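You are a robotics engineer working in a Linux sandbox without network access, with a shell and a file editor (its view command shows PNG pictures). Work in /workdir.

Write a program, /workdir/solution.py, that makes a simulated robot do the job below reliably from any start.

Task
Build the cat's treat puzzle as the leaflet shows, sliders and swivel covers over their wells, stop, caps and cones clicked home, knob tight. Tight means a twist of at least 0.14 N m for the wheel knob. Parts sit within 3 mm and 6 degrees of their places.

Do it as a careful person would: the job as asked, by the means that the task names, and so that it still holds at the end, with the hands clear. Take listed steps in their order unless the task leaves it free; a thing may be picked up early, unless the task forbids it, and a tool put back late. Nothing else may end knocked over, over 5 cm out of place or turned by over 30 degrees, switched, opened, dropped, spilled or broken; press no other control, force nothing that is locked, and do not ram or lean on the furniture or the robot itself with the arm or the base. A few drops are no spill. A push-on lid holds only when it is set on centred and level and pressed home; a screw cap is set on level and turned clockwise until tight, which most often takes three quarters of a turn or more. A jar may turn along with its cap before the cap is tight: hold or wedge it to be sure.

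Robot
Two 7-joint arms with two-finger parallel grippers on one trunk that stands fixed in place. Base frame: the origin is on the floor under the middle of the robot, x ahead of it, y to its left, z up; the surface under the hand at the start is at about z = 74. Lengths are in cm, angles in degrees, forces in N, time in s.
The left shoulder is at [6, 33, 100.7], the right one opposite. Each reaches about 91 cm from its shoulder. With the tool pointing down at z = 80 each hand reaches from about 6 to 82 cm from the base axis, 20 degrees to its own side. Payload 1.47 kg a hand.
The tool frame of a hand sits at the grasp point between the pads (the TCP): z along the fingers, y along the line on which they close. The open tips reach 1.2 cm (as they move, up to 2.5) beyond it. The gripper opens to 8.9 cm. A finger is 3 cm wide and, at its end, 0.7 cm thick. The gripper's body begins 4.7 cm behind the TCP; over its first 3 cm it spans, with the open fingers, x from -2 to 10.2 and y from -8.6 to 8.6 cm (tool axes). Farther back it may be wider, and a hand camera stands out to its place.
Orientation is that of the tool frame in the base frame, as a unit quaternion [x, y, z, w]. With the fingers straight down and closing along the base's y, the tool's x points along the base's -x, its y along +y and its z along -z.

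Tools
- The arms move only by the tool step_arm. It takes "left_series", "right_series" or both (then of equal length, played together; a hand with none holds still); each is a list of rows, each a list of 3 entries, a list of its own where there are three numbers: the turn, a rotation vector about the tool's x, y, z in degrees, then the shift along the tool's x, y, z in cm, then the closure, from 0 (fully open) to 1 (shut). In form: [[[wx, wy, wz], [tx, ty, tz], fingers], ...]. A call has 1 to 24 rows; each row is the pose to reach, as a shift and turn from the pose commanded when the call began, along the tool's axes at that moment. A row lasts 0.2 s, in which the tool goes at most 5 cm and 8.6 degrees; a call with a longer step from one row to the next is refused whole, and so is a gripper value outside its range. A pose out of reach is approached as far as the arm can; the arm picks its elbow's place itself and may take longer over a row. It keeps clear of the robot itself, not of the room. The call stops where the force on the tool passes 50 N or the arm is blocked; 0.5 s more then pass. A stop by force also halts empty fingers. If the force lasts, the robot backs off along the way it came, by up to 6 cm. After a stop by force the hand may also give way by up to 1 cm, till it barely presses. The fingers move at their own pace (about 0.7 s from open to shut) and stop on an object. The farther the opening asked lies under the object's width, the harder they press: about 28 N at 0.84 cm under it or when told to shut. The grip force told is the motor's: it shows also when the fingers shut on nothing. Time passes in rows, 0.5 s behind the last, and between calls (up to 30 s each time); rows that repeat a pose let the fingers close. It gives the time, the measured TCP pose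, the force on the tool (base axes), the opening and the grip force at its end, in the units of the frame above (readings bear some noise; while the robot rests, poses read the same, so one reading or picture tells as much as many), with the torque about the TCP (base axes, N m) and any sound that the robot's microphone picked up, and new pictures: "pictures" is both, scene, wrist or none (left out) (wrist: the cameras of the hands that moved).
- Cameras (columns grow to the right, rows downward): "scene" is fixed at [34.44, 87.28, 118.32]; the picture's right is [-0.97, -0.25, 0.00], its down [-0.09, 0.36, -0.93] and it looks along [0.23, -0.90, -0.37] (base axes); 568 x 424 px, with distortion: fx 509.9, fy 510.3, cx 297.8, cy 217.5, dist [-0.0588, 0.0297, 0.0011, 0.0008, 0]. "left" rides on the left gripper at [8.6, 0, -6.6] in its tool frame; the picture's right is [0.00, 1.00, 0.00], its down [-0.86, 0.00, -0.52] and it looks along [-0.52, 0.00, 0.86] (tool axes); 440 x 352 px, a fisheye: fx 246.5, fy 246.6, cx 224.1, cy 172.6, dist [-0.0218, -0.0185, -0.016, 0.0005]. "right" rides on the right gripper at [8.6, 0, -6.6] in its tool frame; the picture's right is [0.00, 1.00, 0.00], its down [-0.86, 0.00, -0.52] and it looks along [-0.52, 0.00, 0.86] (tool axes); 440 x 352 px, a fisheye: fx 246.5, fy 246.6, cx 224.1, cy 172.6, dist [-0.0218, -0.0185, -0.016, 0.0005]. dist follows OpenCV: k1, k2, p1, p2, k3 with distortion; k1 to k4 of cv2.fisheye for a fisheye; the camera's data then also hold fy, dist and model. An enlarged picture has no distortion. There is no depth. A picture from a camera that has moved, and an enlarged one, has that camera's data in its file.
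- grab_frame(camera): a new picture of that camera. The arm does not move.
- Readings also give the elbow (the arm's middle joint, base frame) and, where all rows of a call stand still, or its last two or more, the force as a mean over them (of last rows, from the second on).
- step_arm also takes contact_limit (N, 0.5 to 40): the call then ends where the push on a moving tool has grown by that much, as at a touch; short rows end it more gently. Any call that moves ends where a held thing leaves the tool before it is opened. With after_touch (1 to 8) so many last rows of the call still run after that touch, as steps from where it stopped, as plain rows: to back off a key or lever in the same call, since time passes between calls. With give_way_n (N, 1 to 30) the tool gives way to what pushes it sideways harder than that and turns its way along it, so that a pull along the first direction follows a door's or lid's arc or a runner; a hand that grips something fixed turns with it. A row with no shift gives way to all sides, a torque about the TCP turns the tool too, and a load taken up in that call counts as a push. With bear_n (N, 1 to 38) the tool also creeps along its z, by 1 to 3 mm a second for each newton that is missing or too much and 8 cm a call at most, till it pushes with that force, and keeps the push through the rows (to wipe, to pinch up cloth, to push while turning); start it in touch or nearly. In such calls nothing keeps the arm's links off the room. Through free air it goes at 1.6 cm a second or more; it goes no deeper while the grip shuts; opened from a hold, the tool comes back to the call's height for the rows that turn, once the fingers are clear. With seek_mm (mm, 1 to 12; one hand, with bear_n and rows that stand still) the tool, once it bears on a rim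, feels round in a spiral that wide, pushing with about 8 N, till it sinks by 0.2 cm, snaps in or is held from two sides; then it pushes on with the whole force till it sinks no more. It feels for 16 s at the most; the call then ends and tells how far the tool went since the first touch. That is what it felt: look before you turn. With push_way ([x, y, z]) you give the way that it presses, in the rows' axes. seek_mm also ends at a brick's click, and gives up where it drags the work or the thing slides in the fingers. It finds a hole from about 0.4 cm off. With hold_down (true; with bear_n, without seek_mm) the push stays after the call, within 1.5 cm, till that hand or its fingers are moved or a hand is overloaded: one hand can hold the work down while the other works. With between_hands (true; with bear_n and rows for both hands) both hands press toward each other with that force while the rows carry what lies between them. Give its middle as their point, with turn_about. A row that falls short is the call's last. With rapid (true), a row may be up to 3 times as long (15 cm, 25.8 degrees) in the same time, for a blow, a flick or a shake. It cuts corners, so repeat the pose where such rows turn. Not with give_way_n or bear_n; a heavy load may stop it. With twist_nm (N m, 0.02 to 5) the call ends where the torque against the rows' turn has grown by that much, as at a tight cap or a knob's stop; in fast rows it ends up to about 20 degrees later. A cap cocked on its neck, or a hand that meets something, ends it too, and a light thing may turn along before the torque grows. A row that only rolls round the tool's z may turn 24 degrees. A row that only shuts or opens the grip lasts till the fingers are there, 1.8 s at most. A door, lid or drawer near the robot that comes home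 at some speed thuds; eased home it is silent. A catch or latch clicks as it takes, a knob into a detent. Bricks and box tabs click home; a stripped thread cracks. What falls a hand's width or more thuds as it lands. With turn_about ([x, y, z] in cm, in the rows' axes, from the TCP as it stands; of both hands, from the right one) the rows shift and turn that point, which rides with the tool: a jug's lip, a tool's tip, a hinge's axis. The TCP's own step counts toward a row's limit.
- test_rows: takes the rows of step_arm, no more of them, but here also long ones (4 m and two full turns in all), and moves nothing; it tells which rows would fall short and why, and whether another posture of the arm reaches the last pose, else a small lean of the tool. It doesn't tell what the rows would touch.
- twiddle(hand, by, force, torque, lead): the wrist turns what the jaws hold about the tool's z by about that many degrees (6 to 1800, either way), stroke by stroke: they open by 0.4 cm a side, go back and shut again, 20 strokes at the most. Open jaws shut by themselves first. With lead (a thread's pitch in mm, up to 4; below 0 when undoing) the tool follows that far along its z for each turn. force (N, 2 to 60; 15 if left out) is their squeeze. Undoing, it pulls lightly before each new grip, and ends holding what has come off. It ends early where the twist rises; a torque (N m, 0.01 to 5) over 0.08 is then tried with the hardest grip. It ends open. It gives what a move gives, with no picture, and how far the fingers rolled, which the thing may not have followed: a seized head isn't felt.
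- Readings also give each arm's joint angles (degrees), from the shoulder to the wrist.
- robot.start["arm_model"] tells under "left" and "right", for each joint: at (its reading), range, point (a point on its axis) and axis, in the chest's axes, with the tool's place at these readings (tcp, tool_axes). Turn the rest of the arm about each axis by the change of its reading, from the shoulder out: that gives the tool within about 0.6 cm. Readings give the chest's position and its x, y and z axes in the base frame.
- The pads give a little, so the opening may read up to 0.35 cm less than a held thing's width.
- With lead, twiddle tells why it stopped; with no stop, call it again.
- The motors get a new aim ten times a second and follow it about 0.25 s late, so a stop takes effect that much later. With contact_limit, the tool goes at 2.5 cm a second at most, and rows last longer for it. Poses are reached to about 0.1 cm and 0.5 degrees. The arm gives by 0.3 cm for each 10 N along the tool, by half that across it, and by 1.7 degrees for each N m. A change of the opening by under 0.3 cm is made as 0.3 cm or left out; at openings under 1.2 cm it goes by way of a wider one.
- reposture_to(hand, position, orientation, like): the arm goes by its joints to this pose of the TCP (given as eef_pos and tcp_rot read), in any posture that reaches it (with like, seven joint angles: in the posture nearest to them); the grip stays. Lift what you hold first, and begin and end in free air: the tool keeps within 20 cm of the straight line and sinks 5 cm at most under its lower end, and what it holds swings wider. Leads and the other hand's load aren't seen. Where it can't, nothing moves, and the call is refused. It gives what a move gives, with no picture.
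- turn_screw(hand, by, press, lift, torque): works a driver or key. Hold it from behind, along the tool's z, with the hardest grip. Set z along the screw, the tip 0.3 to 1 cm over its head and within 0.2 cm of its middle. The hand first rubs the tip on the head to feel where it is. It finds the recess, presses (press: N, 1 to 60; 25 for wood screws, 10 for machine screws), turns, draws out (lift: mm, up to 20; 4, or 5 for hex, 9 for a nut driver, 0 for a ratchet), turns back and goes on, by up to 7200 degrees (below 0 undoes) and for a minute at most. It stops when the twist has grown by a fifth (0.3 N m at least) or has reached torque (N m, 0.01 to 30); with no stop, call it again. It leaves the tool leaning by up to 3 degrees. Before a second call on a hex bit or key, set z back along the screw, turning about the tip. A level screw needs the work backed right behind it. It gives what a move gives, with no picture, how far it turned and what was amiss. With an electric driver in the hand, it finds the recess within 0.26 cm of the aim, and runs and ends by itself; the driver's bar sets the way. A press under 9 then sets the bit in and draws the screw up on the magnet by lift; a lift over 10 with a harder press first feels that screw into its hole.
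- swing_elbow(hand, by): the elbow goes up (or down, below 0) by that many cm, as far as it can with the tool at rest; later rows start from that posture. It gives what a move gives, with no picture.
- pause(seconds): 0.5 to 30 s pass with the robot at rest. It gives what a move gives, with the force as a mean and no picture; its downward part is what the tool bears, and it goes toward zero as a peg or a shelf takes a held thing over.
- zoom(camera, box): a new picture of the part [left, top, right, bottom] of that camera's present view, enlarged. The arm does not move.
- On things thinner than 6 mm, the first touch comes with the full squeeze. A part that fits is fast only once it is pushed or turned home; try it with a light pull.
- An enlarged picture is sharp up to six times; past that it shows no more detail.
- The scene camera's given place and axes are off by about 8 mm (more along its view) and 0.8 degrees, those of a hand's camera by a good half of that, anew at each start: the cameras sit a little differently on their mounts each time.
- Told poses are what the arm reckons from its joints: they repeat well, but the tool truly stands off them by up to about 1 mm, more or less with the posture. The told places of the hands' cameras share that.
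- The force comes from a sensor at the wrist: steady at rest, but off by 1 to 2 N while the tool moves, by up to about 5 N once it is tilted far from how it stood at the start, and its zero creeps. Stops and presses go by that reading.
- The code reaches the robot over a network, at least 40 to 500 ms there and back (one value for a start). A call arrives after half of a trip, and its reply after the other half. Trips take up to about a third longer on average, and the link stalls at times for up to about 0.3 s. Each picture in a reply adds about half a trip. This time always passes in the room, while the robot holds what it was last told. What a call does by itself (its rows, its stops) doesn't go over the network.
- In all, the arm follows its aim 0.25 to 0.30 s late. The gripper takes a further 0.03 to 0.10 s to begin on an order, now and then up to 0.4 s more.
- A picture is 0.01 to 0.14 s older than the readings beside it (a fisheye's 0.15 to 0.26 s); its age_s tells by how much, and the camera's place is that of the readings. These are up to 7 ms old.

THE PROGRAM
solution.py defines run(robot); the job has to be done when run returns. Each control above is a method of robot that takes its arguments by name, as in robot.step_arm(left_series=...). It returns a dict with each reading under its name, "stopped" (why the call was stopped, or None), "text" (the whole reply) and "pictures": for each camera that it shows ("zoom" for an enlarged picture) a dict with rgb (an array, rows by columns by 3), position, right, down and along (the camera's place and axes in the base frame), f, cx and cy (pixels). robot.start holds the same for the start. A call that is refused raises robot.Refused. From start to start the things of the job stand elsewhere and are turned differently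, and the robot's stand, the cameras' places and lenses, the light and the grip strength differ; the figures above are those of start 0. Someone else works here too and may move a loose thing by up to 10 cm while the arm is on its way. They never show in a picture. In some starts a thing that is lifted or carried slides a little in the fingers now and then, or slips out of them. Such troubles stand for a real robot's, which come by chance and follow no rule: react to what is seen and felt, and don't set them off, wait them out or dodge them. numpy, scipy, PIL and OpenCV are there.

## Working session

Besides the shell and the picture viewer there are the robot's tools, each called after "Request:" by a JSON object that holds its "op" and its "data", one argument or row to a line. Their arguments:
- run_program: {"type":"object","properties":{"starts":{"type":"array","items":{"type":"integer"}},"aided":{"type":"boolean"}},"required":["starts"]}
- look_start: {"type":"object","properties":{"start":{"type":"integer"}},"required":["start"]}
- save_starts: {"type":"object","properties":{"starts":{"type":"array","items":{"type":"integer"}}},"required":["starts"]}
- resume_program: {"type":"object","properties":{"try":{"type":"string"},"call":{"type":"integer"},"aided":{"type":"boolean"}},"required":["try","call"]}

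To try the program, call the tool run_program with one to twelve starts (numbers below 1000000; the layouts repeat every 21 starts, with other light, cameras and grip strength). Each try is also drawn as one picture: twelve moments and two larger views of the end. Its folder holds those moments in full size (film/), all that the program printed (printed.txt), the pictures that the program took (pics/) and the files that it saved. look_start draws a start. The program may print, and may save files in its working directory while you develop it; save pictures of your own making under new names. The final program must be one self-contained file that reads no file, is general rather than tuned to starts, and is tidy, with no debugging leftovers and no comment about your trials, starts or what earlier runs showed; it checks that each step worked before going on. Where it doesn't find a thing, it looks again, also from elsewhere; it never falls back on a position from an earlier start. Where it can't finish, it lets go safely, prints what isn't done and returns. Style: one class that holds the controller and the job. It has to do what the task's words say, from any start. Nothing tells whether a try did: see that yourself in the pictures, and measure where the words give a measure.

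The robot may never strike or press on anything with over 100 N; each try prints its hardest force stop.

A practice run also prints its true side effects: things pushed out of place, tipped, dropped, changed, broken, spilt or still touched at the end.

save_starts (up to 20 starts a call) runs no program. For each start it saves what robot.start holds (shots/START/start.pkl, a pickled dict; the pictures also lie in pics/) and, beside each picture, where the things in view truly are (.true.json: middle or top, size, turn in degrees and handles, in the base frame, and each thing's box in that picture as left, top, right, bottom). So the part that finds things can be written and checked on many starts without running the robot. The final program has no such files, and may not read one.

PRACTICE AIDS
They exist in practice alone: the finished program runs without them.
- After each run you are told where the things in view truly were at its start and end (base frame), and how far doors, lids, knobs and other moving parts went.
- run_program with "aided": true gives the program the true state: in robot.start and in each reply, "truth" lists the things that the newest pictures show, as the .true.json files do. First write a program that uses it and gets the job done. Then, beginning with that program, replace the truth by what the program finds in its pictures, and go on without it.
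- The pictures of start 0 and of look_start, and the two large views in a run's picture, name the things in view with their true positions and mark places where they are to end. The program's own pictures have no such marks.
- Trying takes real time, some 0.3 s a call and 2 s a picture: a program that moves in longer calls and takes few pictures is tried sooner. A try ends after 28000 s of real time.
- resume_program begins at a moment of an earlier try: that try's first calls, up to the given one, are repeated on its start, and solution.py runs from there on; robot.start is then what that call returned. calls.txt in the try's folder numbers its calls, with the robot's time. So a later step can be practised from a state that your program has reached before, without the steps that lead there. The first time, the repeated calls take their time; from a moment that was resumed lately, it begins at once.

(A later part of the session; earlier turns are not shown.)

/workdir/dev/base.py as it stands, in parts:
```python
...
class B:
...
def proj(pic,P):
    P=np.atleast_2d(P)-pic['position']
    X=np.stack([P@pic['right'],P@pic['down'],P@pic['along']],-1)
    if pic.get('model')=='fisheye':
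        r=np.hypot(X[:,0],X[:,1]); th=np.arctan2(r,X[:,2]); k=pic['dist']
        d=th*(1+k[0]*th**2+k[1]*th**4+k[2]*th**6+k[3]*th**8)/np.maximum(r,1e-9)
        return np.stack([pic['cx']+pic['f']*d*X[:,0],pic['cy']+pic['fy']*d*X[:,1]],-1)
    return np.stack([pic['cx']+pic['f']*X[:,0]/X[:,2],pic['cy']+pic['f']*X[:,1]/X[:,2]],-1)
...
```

View /workdir/v/a.png

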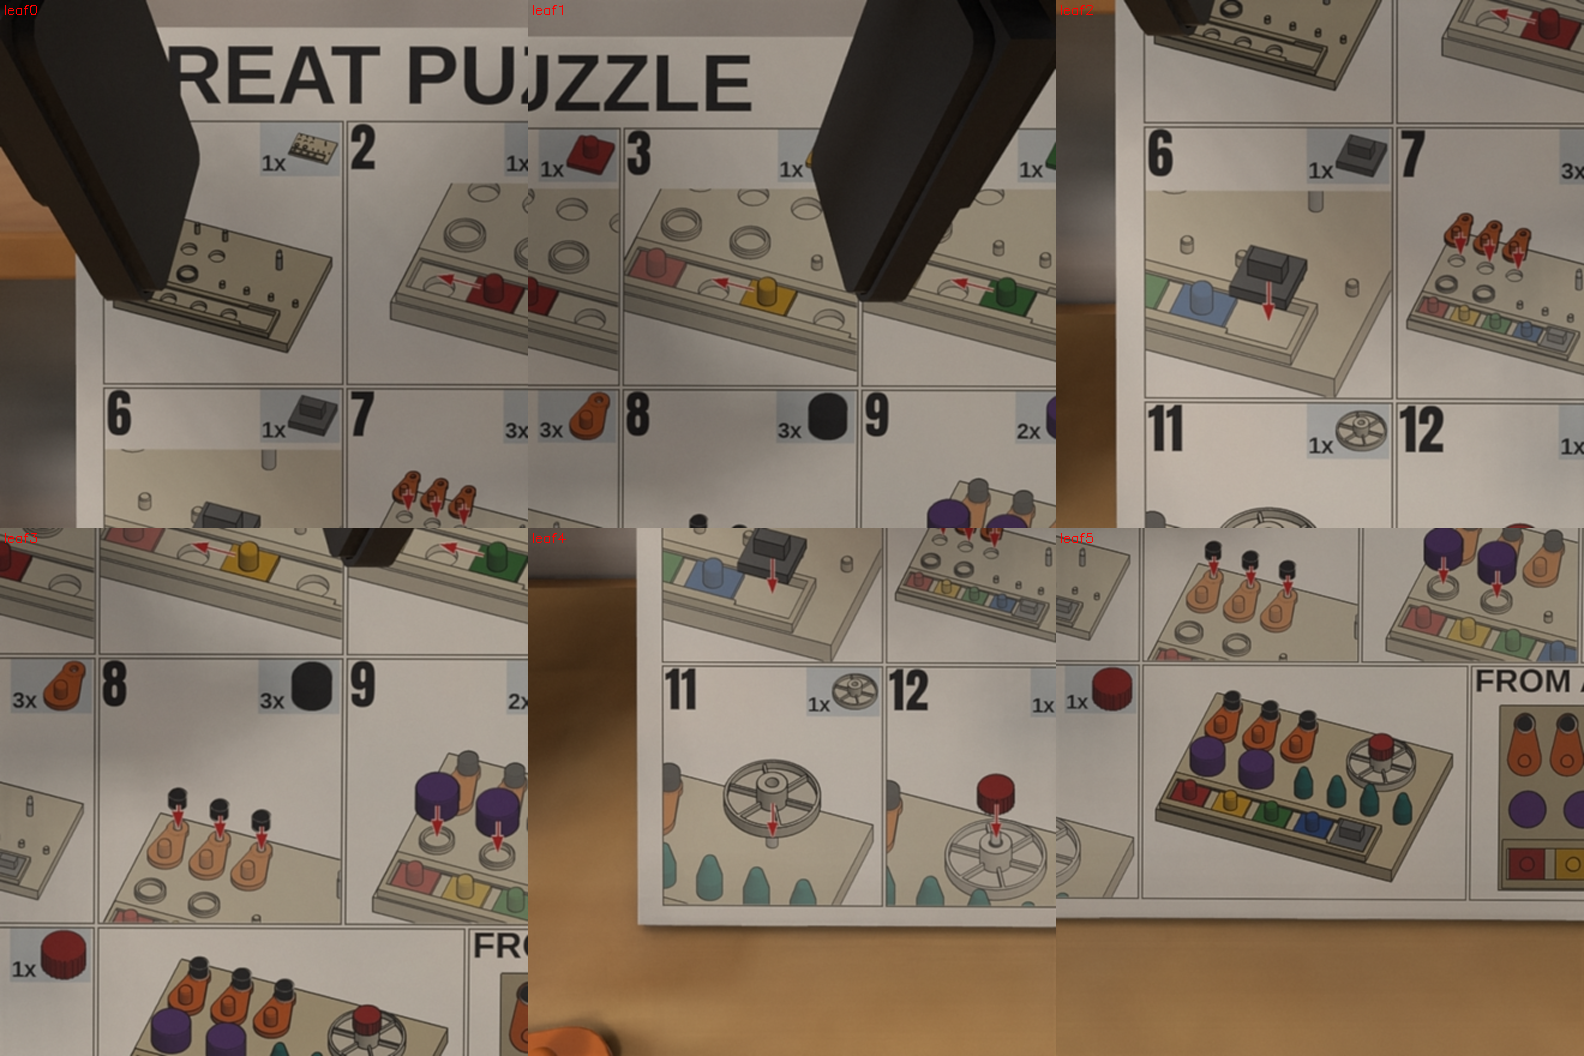

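View /workdir/v/b.png

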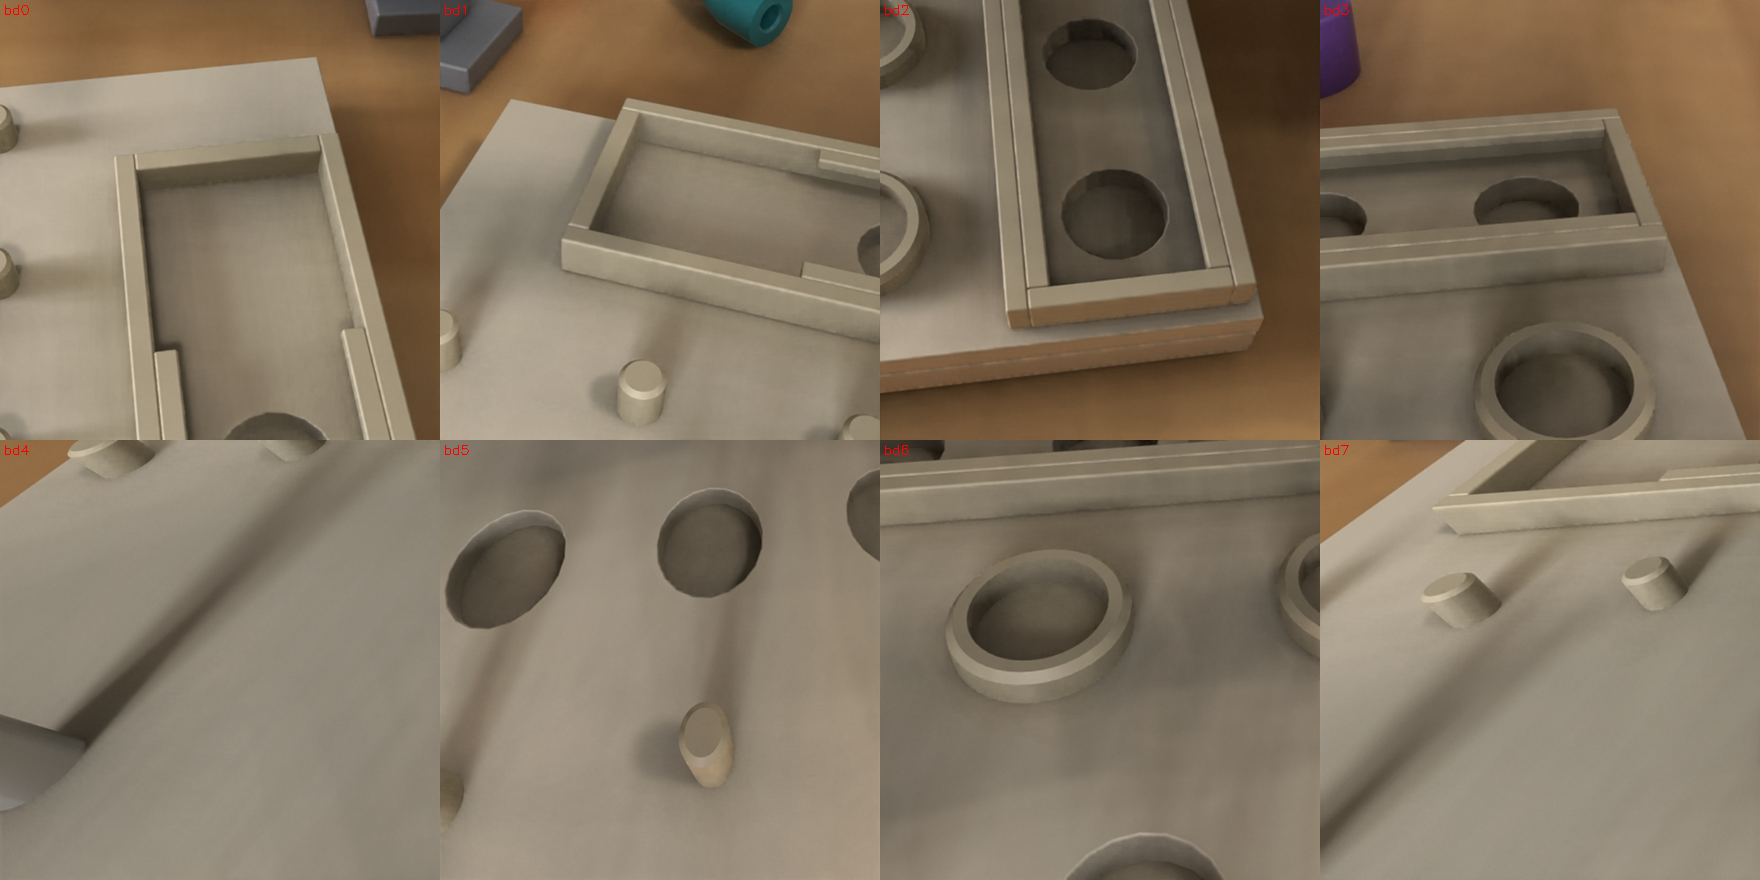

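View /workdir/v/c.png

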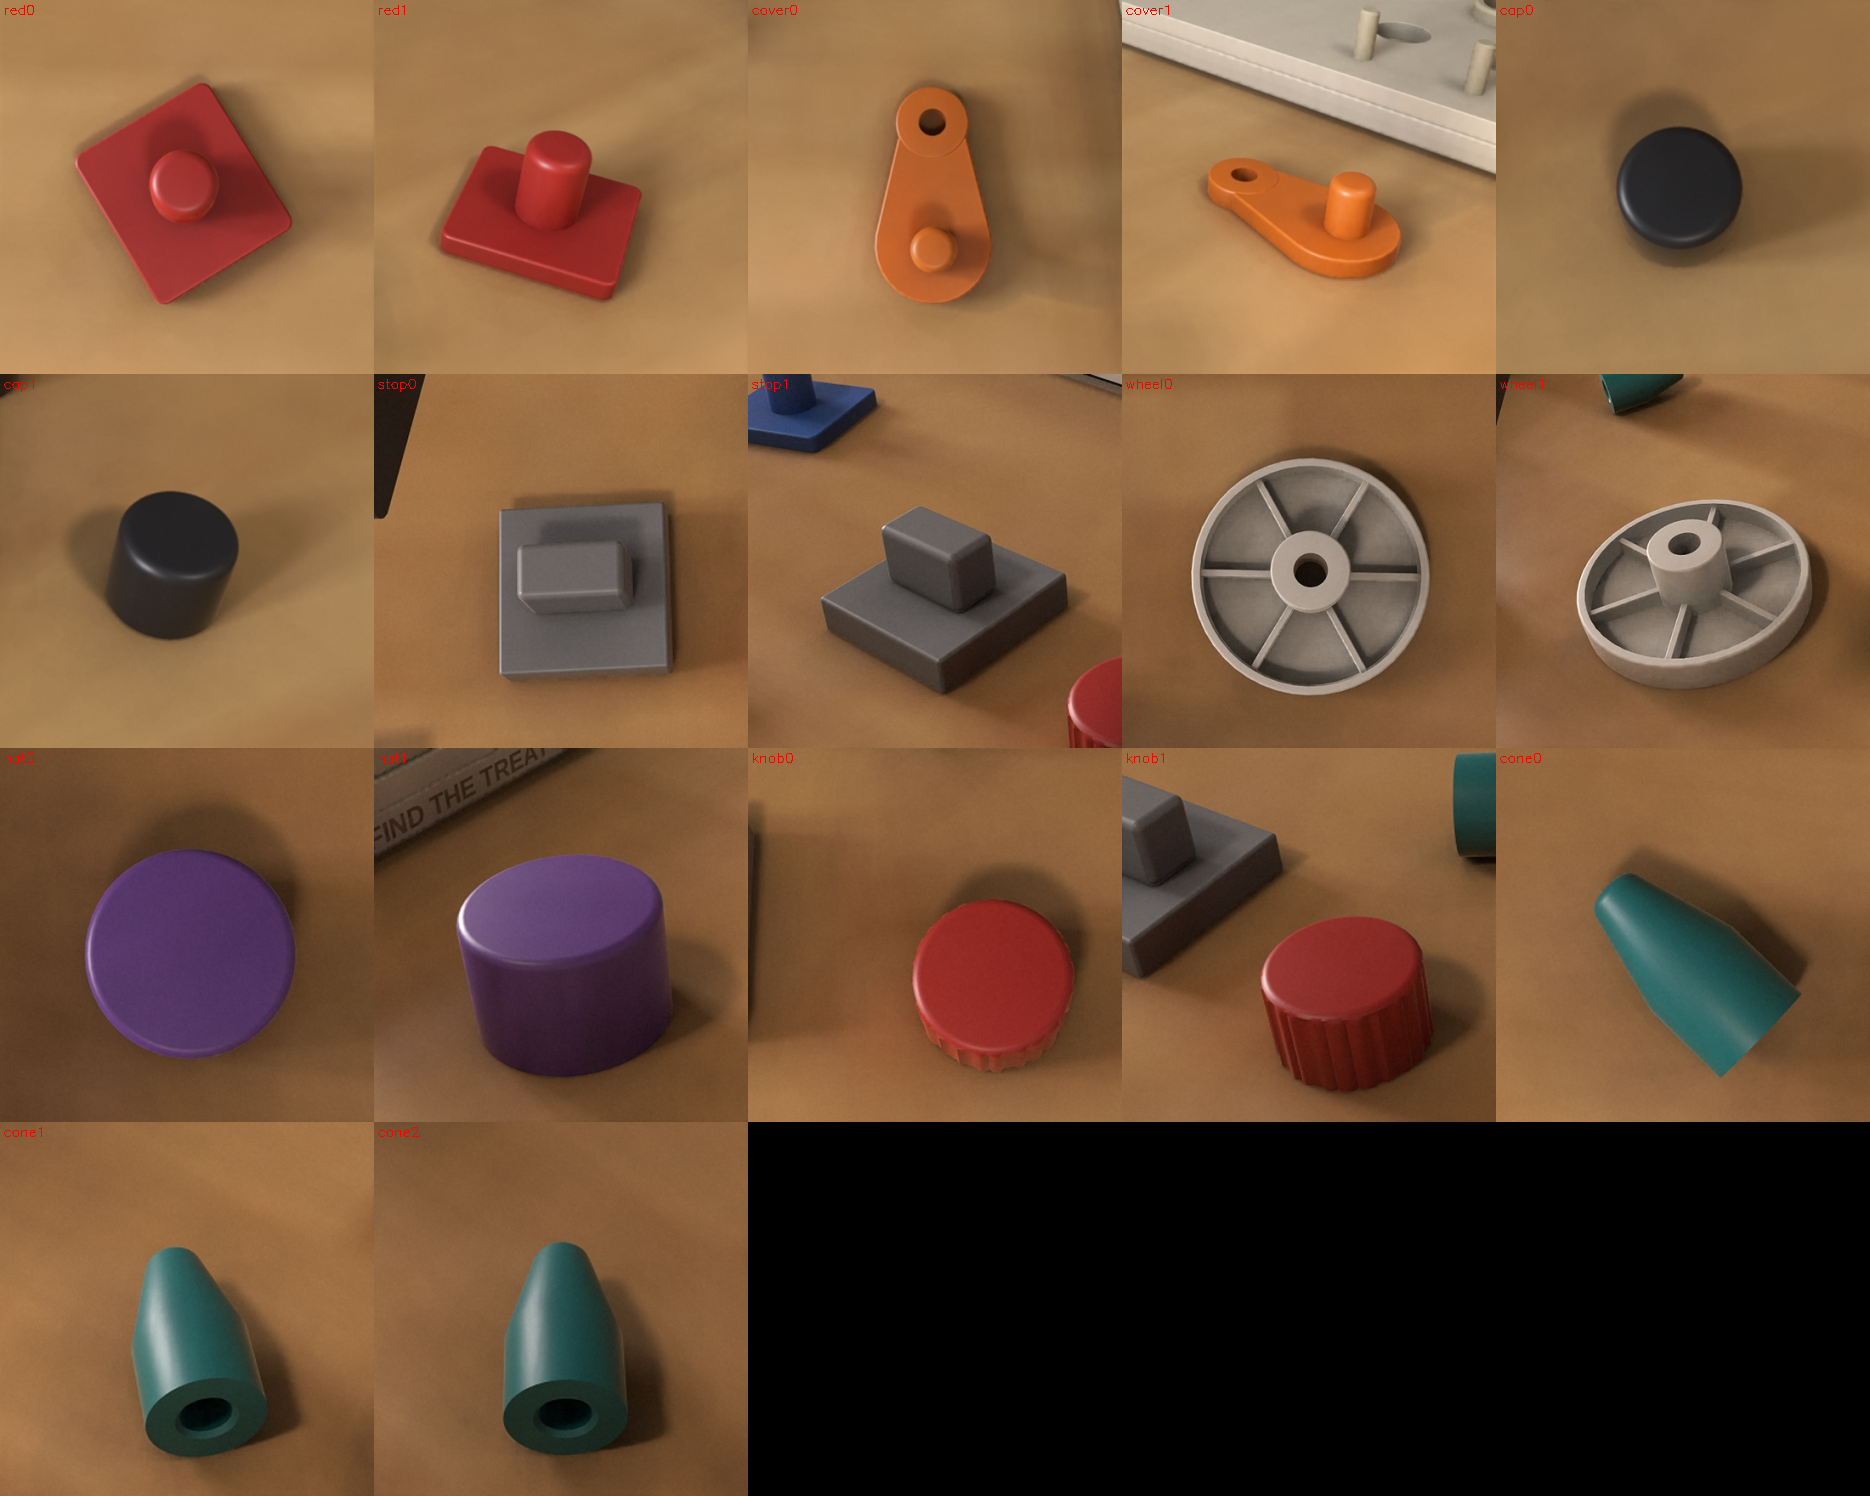

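```bash
cd /workdir && cat > dev/ortho.py <<'EOF'
import sys; sys.path.insert(0,'dev')
from base import *
R='runs/004_start0/'
R7=Rot.from_euler('z',7,degrees=True).as_matrix()
out=[]
for k in [0,2]:
    pic=pickle.load(open(R+f'bz{k}.pkl','rb'))
    s=40
    xs=np.arange(-16*s,16*s)/s; ys=-np.arange(-11.5*s,11.5*s)/s
    X,Y=np.meshgrid(xs,ys); P=np.stack([X,Y,0*X],-1).reshape(-1,3)@R7.T+[46,-.3,75.8]
    uv=proj(pic,P).reshape(X.shape+(2,)).astype(np.float32)
    im=cv2.remap(pic['rgb'][...,::-1],uv[...,0],uv[...,1],cv2.INTER_CUBIC)
    for x in range(-16,16):
        for y in range(-11,12):
            cv2.circle(im,(int((x+16)*s),int((11.5-y)*s)),2 if x%5==0 and y%5==0 else 1,(0,0,255),-1)
    out.append(im); print(pic['f'],pic['rgb'].shape)
cv2.imwrite('v/a.png',np.vstack(out))
EOF
python3 dev/ortho.py
```

```text
291.0 (440, 440, 3)
259.0 (440, 440, 3)
```

View /workdir/v/a.png

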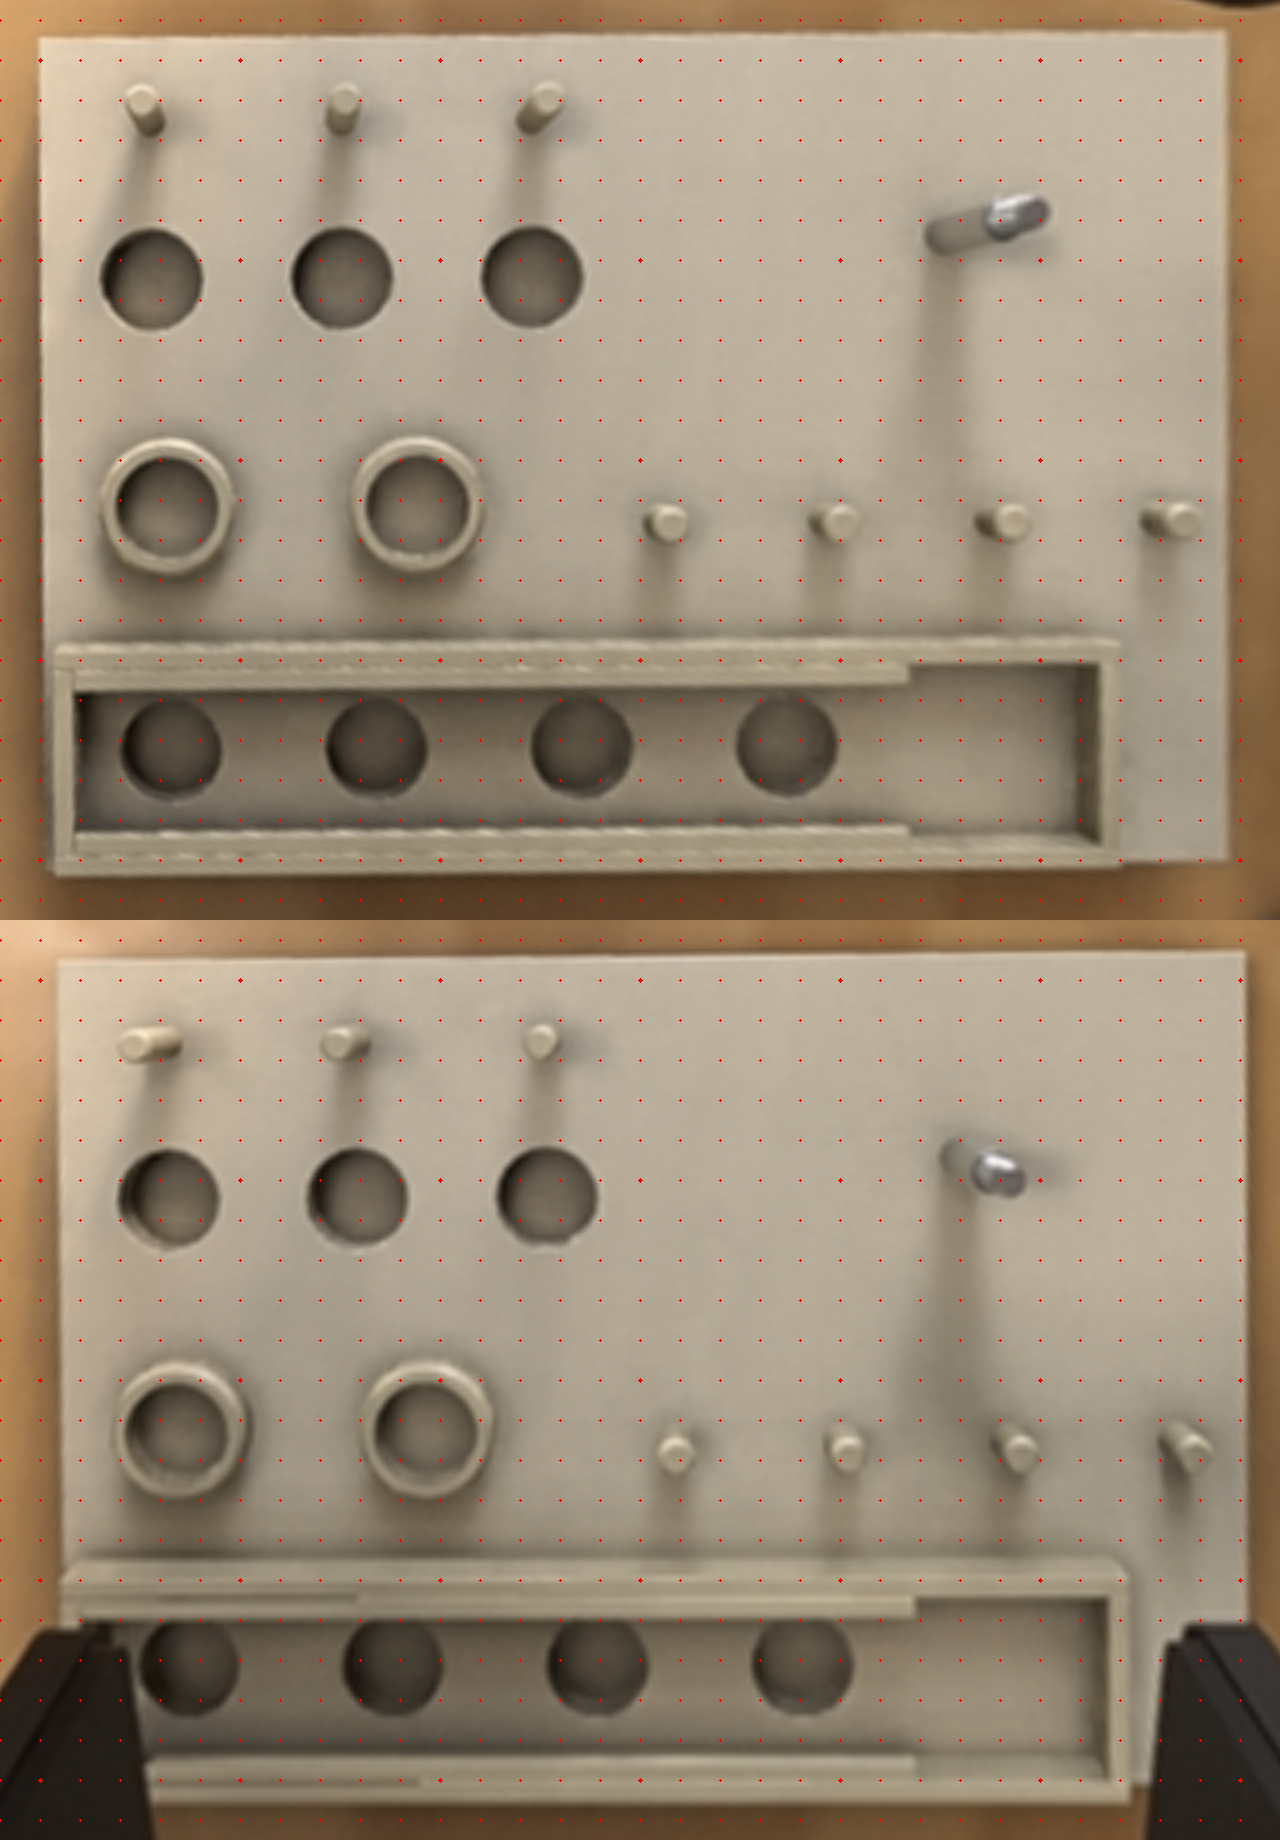

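```bash
cd /workdir && cat > dev/eng0.py <<'EOF'
import numpy as np, cv2, pickle
from scipy.spatial import ConvexHull, cKDTree
from scipy.spatial.transform import Rotation as Rot
def rigid(p=(0,0,0),R=None):
    T=np.eye(4); T[:3,3]=p
    if R is not None: T[:3,:3]=R
    return T
def rot(ax,deg): return Rot.from_euler(ax,deg,degrees=True).as_matrix()
def twist(v): return rigid(v[:3],Rot.from_rotvec(v[3:]).as_matrix())
def apply(T,P): return P@T[:3,:3].T+T[:3,3]
inv=np.linalg.inv
def circle(x,y,z,r,n=32):
    a=(np.arange(n)+.5)*2*np.pi/n
    return np.stack([x+r*np.cos(a),y+r*np.sin(a),np.full(n,z)],-1)
def lathe(x,y,prof,n=32): return np.vstack([circle(x,y,z,r,n) for r,z in prof])
def box(x0,x1,y0,y1,z0,z1): return np.array([[x,y,z] for x in (x0,x1) for y in (y0,y1) for z in (z0,z1)],float)
def rounded(r,z0,z1,f):
    return [(r,z0)]+[(r-f+f*np.cos(a),z1-f+f*np.sin(a)) for a in np.radians([0,30,60,90])]
class Shape:
    def __init__(s,solids,rims=(),step=.25):
        s.planes=[];s.solids=solids;E=[]
        for k,pts in enumerate(solids):
            h=ConvexHull(pts); eq=h.equations
            s.planes.append(np.unique(np.round(eq,6),axis=0))
            for f,(tri,nb) in enumerate(zip(h.simplices,h.neighbors)):
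                for j in range(3):
                    if nb[j]>f and eq[f,:3]@eq[nb[j],:3]<1-1e-7:
                        E.append((pts[tri[j-1]],pts[tri[j-2]],eq[f,:3],eq[nb[j],:3],k))
        for r in rims:
            for a,b in zip(r,np.roll(r,1,0)): E.append((a,b,np.array([0,0,1.]),np.array([0,0,1.]),-1))
        s.E=E
        A,Bb,N1,N2,K=[np.array([e[i] for e in E]) for i in range(5)]
        s.A,s.B,s.K0=A,Bb,K
        L=np.linalg.norm(Bb-A,axis=1); n=np.maximum(1,np.round(L/step)).astype(int)
        i=np.repeat(np.arange(len(E)),n); u=np.concatenate([(np.arange(m)+.5)/m for m in n])
        s.P=A[i]+(Bb-A)[i]*u[:,None]; s.T=((Bb-A)/L[:,None])[i]; s.N1=N1[i]; s.N2=N2[i]; s.K=K[i]; s.len=(L/n)[i]
        s.crease=((s.N1*s.N2).sum(1)<.75)|(s.K<0)
    def hides(s,eye,P,skip=None,margin=.02):
        hid=np.zeros(len(P),bool)
        for k,eq in enumerate(s.planes):
            a=eq[:,:3]@eye+eq[:,3]+margin; b=P@eq[:,:3].T+eq[:,3]+margin
            with np.errstate(divide='ignore',invalid='ignore'): t=a/(a-b)
            tin=np.where((a>0)&(b<=0),t,0).max(1); tout=np.where((a<=0)&(b>0),t,1).min(1)
            h=(tin<tout)&~((a>0)&(b>0)).any(1)
            if skip is not None: h&=skip!=k
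            hid|=h
        return hid
    def visible(s,eye):
        d=eye-s.P; f1=(s.N1*d).sum(1)>0; f2=(s.N2*d).sum(1)>0
        i=np.flatnonzero((f1^f2)|(f1&f2&s.crease))
        return i[~s.hides(eye,s.P[i],s.K[i])]
class View:
    def __init__(s,pic,lw=1.):
        s.rgb=pic['rgb']; s.f=pic['f']; s.fy=pic.get('fy',s.f); s.c=np.array([pic['cx'],pic['cy']]); s.dist=pic.get('dist')
        s.told=rigid(pic['position'],Rot.from_matrix(np.stack([pic['right'],pic['down'],pic['along']],1)).as_matrix())
        s.lab=cv2.cvtColor(cv2.GaussianBlur(s.rgb.astype(np.float32)/255,(0,0),.7),cv2.COLOR_RGB2Lab)
    def project(s,X):
        if s.dist is None: return s.c+X[:,:2]/X[:,2:]*[s.f,s.fy]
        r=np.hypot(X[:,0],X[:,1]); th=np.arctan2(r,X[:,2]); k=s.dist
        d=th*(1+k[0]*th**2+k[1]*th**4+k[2]*th**6+k[3]*th**8)/np.maximum(r,1e-9)
        return s.c+X[:,:2]*d[:,None]*[s.f,s.fy]
    def search(s,X,Tn,rng,lw=1.):
        uv=s.project(X); t=s.project(X+.01*Tn)-uv; t/=np.linalg.norm(t,axis=1,keepdims=True)+1e-12
        n=t[:,::-1]*[1,-1]; h=.5 if rng<8 else 1.
        o=np.arange(-rng-2*h,rng+2*h+.01,h); prof=0
        for a in (-1.5,0,1.5):
            q=(uv[:,None]+o[None,:,None]*n[:,None]+a*t[:,None]).astype(np.float32)
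            prof=prof+cv2.remap(s.lab,q[...,0],q[...,1],cv2.INTER_LINEAR,borderMode=cv2.BORDER_REPLICATE)/3
        g=np.linalg.norm((prof[:,2:]-prof[:,:-2])*[lw,1,1],axis=2)/(2*h); o=o[1:-1]
        m=g[:,1:-1]; pk=(m>=g[:,:-2])&(m>g[:,2:])
        sc=np.where(pk,np.sqrt(m)*np.exp(-.5*(o[1:-1]/rng)**2*2),0); j=sc.argmax(1); r=np.arange(len(j))
        a,b,c=g[r,j],g[r,j+1],g[r,j+2]
        off=o[j+1]+h*.5*(a-c)/np.minimum(a-2*b+c,-1e-6)
        H,W=s.lab.shape[:2]; ok=(sc[r,j]>0)&(uv>3).all(1)&(uv[:,0]<W-4)&(uv[:,1]<H-4)&(X[:,2]>0)
        off=np.where(ok,off,0)
        return uv+off[:,None]*n,n,np.where(ok,b,0)
def nearest_on(shape,P,K):
    out=np.empty_like(P)
    for k in np.unique(K):
        m=K==k; e=shape.K0==k; A=shape.A[e]; D=shape.B[e]-A
        t=np.clip(((P[m,None]-A)*D).sum(2)/(D*D).sum(1),0,1); Q=A+t[...,None]*D
        j=((Q-P[m,None])**2).sum(2).argmin(1); out[m]=Q[np.arange(len(j)),j]
    return out
def draw(v,Tc,shape,sc=2,rot180=True):
    im=cv2.resize(v.rgb[...,::-1],None,fx=sc,fy=sc,interpolation=cv2.INTER_CUBIC)
    i=shape.visible(inv(Tc)[:3,3]); uv=v.project(apply(Tc,shape.P[i]))
    for u in uv:
        if np.abs(u).max()<3000: cv2.circle(im,tuple(np.round((u+.5)*sc-.5).astype(int).tolist()),0 if sc<2 else 1,(0,255,0),-1)
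    return im[::-1,::-1].copy() if rot180 else im
EOF
cat > dev/ba_board.py <<'EOF'
import sys; sys.path.insert(0,'dev')
from eng0 import *
G=dict(hx=15,hy=10.5,th=1.8,wx0=-12.2,wdx=4.8,wy=4.3,wr=1.3,piny=8.3,pinx=-12.2,pinr=.4,pinh=1.9,rx0=-11.8,rx1=-5.6,ry=-1.2,ro=1.7,ri=1.3,rh=.7,
 px0=.6,pdx=4.2,py=-1.8,pr=.45,ph=.9,postx=7.8,posty=5.4,postr=.5,posth=2.7,post2r=.4,post2h=4.2,ty=-7.6,tw=2.25,to=2.8,tx0=-14.4,tx0i=-13.9,tx1i=11.3,tx1=11.8,tH=1.0,lw=1.75,lx=6.7,sx0=-11.7,sdx=5.2)
def board(g):
    g=type('G',(),g); S=[box(-g.hx,g.hx,-g.hy,g.hy,-g.th,0)];R=[]
    for i in range(3):
        R.append(circle(g.wx0+i*g.wdx,g.wy,0,g.wr)); S.append(lathe(g.pinx+i*g.wdx,g.piny,[(g.pinr,0),(g.pinr,g.pinh-.1),(g.pinr-.1,g.pinh)],16))
    for x in (g.rx0,g.rx1):
        S.append(lathe(x,g.ry,[(g.ro,0),(g.ro,g.rh-.15),(g.ro-.15,g.rh)])); R.append(circle(x,g.ry,g.rh,g.ri))
    for i in range(4):
        S.append(lathe(g.px0+i*g.pdx,g.py,[(g.pr,0),(g.pr,g.ph-.1),(g.pr-.1,g.ph)],16)); R.append(circle(g.sx0+i*g.sdx,g.ty,0,g.wr))
    S.append(lathe(g.postx,g.posty,[(g.postr,0),(g.postr,g.posth)],16)); S.append(lathe(g.postx,g.posty,[(g.post2r,g.posth),(g.post2r,g.post2h)],16))
    for sg in (-1,1):
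        S.append(box(g.tx0,g.tx1,g.ty+sg*g.tw,g.ty+sg*g.to,0,g.tH)); S.append(box(g.tx0i,g.lx,g.ty+sg*g.lw,g.ty+sg*g.tw,g.tH-.35,g.tH))
    S.append(box(g.tx0,g.tx0i,g.ty-g.tw,g.ty+g.tw,0,g.tH)); S.append(box(g.tx1i,g.tx1,g.ty-g.tw,g.ty+g.tw,0,g.tH))
    return Shape(S,R)
def bundle(views,make,G,free,T0,M,rngs,dev=(.05,.002),lw=1.,fixmount=False,gprior=.3,keep=None,verbose=True,obj_sig=(1,1,1,.002,.002,.1)):
    """views: list; T0 object pose; M mount correction"""
    G=dict(G); G0=dict(G); D=[np.zeros(6) for v in views]; m=np.array(M,float); o=np.zeros(6)
    nv=len(views); N=12+6*nv+len(free)
    for it,rg in enumerate(rngs):
        sh=make(G); per=[]
        if it>=2:
            for k in free:
                g=dict(G); g[k]+=1e-3; per.append(make(g))
        H=np.zeros((N,N)); b=np.zeros(N); st=[]
        for vi,v in enumerate(views):
            def TC(m,o,d): return inv(v.told@twist(m)@twist(d))@T0@twist(o)
            Tc=TC(m,o,D[vi]); i=sh.visible(inv(Tc)[:3,3])
            if keep is not None: i=i[keep(sh,i)]
            X=apply(Tc,sh.P[i]); uv=v.project(X); ins=(uv>0).all(1)&(uv[:,0]<v.rgb.shape[1])&(uv[:,1]<v.rgb.shape[0]); i=i[ins]; X=X[ins]
            pxcm=v.f/np.median(X[:,2]); r_px=max(2.5,rg*pxcm)
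            q,n,s=v.search(X,sh.T[i]@Tc[:3,:3].T,r_px,lw); P=sh.P[i]
            f=lambda T,P=P:((v.project(apply(T,P))-q)*n).sum(1)
            r=f(Tc); J=np.zeros((len(r),N))
            for j in range(6):
                e=np.zeros(6); e[j]=1e-4
                J[:,j]=(f(TC(m+e,o,D[vi]))-r)/1e-4; J[:,6+j]=(f(TC(m,o+e,D[vi]))-r)/1e-4; J[:,12+6*vi+j]=(f(TC(m,o,D[vi]+e))-r)/1e-4
            for j,s2 in enumerate(per): J[:,12+6*nv+j]=(f(Tc,nearest_on(s2,P,sh.K[i]))-r)/1e-3
            sig=max(.6,r_px/4); w=np.clip(s/2,0,1)*(s>.5)/(1+(r/sig)**2)**2/sig**2*np.minimum(1,sh.len[i]/.15)
            H+=J.T@(J*w[:,None]); b+=J.T@(w*r); st.append(np.median(np.abs(r[s>.5])))
        x=np.concatenate([m-M,o]+D+[[G[k]-G0[k] for k in free]])
        dv=np.array([dev[0]]*3+[dev[1]]*3)
        sg=np.concatenate([[1e-5]*6 if fixmount else [.5]*3+[.01]*3,obj_sig]+[dv]*nv+[[gprior]*len(free)])
        dx=-np.linalg.solve(H+np.diag(1/sg**2),b+x/sg**2)
        m+=dx[:6]; o+=dx[6:12]; D=[d+dx[12+6*k:18+6*k] for k,d in enumerate(D)]
        for j,k in enumerate(free): G[k]+=dx[12+6*nv+j]
        if verbose: print(rg,np.round(st,2))
    Ts=[inv(v.told@twist(m)@twist(d))@T0@twist(o) for v,d in zip(views,D)]
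    return G,m,T0@twist(o),D,Ts
if __name__=='__main__':
    R='runs/004_start0/'
    T0=rigid([46,-.3,75.8],rot('z',7))
    vs=[View(pickle.load(open(R+f'bz{k}.pkl','rb'))) for k in range(6)]
    free=[k for k in G if k not in('hx','hy')]
    G,m,T,D,Ts=bundle(vs,board,G,[],T0,np.zeros(6),[.8,.8,.6,.6,.4,.4,.3,.3],dev=(.02,.001))
    print(m,T[:3,3])
    vs+=[View(pickle.load(open(R+f'bd{k}.pkl','rb'))) for k in range(8)]
    G,m,T,D,Ts=bundle(vs,board,G,free,T,m,[.3,.3,.3,.2,.2,.15,.15,.1,.1,.1,.08,.08])
    print({k:round(float(v),3) for k,v in G.items()}); print(np.round(m,4),T[:3,3],Rot.from_matrix(T[:3,:3]).as_euler('xyz',degrees=True)); print(np.round(np.array(D)*[1,1,1,57,57,57],3))
    sh=board(G); ims=[draw(v,Tc,sh,1.5) for v,Tc in zip(vs,Ts)]
    cv2.imwrite('v/a.png',np.vstack([np.hstack([ims[i] for i in r]) for r in ([3,6,7],[8,11,12])]))
    pickle.dump((G,m,T),open('dev/b0.pkl','wb'))
EOF
time python3 dev/ba_board.py
```

```text
0.8 [2.06 1.96 2.05 1.85 2.17 1.19]
0.8 [1.9  1.64 1.94 1.79 1.93 1.06]
0.6 [1.61 1.25 1.48 1.46 1.79 0.93]
0.6 [1.57 1.2  1.45 1.45 1.79 0.94]
0.4 [1.24 1.08 0.83 0.86 1.45 0.79]
0.4 [1.24 1.08 0.83 0.85 1.24 0.77]
0.3 [0.98 0.92 0.61 0.66 0.88 0.72]
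0.3 [0.99 0.87 0.58 0.65 0.78 0.72]
[-2.73726469e-01  1.70696678e-01 -5.22317766e-01 -2.83670913e-03
  3.77732661e-03 -2.60895700e-04] [45.98575886 -0.28408248 76.37908797]
0.3 [1.01 0.75 0.92 1.01 0.93 0.87 2.76 4.06 2.34 3.17 2.36 7.02 4.46 3.56]
0.3 [1.   0.73 0.85 0.97 0.77 0.83 1.99 3.84 1.52 3.21 1.89 5.35 3.84 3.53]
0.3 [0.93 0.72 0.8  0.91 0.68 0.77 1.8  3.92 1.37 3.16 1.48 3.79 3.45 4.11]
0.2 [0.7  0.68 0.66 0.79 0.52 0.78 1.45 3.46 1.32 2.04 1.36 2.16 2.03 2.08]
0.2 [0.65 0.64 0.56 0.67 0.41 0.74 1.49 2.79 1.21 1.62 1.2  1.75 1.48 2.02]
0.15 [0.61 0.6  0.53 0.55 0.32 0.71 1.3  2.01 1.04 0.86 1.23 1.21 0.93 1.93]
0.15 [0.59 0.57 0.5  0.5  0.28 0.7  1.23 2.45 0.87 0.51 1.29 0.95 0.58 1.69]
0.1 [0.58 0.54 0.48 0.48 0.26 0.65 1.16 1.37 0.73 0.35 1.14 0.73 0.44 1.27]
0.1 [0.56 0.52 0.48 0.49 0.26 0.54 1.11 1.14 0.61 0.32 1.03 0.56 0.35 0.94]
0.1 [0.54 0.5  0.5  0.51 0.26 0.51 0.94 1.36 0.5  0.37 0.9  0.45 0.34 0.38]
0.08 [0.51 0.49 0.5  0.52 0.25 0.5  0.69 1.01 0.43 0.32 1.07 0.41 0.36 0.34]
0.08 [0.49 0.48 0.5  0.51 0.25 0.5  0.57 0.99 0.35 0.33 1.19 0.38 0.3  0.24]
{'hx': 15.0, 'hy': 10.5, 'th': 1.87, 'wx0': -12.181, 'wdx': 4.813, 'wy': 4.377, 'wr': 1.289, 'piny': 8.361, 'pinx': -12.179, 'pinr': 0.407, 'pinh': 2.014, 'rx0': -11.807, 'rx1': -5.594, 'ry': -1.265, 'ro': 1.707, 'ri': 1.3, 'rh': 0.699, 'px0': 0.62, 'pdx': 4.202, 'py': -1.836, 'pr': 0.456, 'ph': 1.008, 'postx': 7.866, 'posty': 5.337, 'postr': 0.486, 'posth': 2.776, 'post2r': 0.44, 'post2h': 4.432, 'ty': -7.609, 'tw': 2.23, 'to': 2.735, 'tx0': -14.562, 'tx0i': -14.039, 'tx1i': 11.408, 'tx1': 11.832, 'tH': 1.27, 'lw': 1.756, 'lx': 6.549, 'sx0': -11.801, 'sdx': 5.212}
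[-0.0623  0.2404 -0.9149 -0.0056 -0.0038  0.0012] [45.96612373 -0.18301419 76.51815675] [-0.07334657 -0.16043049  7.28237024]
[[ 0.077  0.069 -0.167  0.221 -0.105 -0.085]
 [-0.091 -0.039  0.034  0.079  0.216  0.093]
 [-0.016 -0.066  0.195  0.186  0.052  0.019]
 [ 0.002 -0.069  0.199  0.24   0.075  0.013]
 [-0.08   0.046 -0.1   -0.046  0.152  0.048]
 [ 0.029 -0.039 -0.1   -0.148 -0.173 -0.024]
 [ 0.04   0.013 -0.064 -0.037 -0.003 -0.065]
 [-0.03   0.058 -0.006  0.016  0.157 -0.003]
 [-0.018 -0.031  0.01  -0.059 -0.039 -0.042]
 [-0.004  0.006 -0.034 -0.088 -0.02   0.104]
 [-0.002 -0.008  0.019  0.019 -0.07  -0.043]
 [ 0.053  0.052  0.04  -0.054 -0.052  0.087]
 [-0.005 -0.035 -0.017 -0.2   -0.023 -0.046]
 [ 0.046  0.042 -0.011 -0.136 -0.184 -0.054]]
real	0m53.862s
user	1m3.887s
sys	0m1.441s
```

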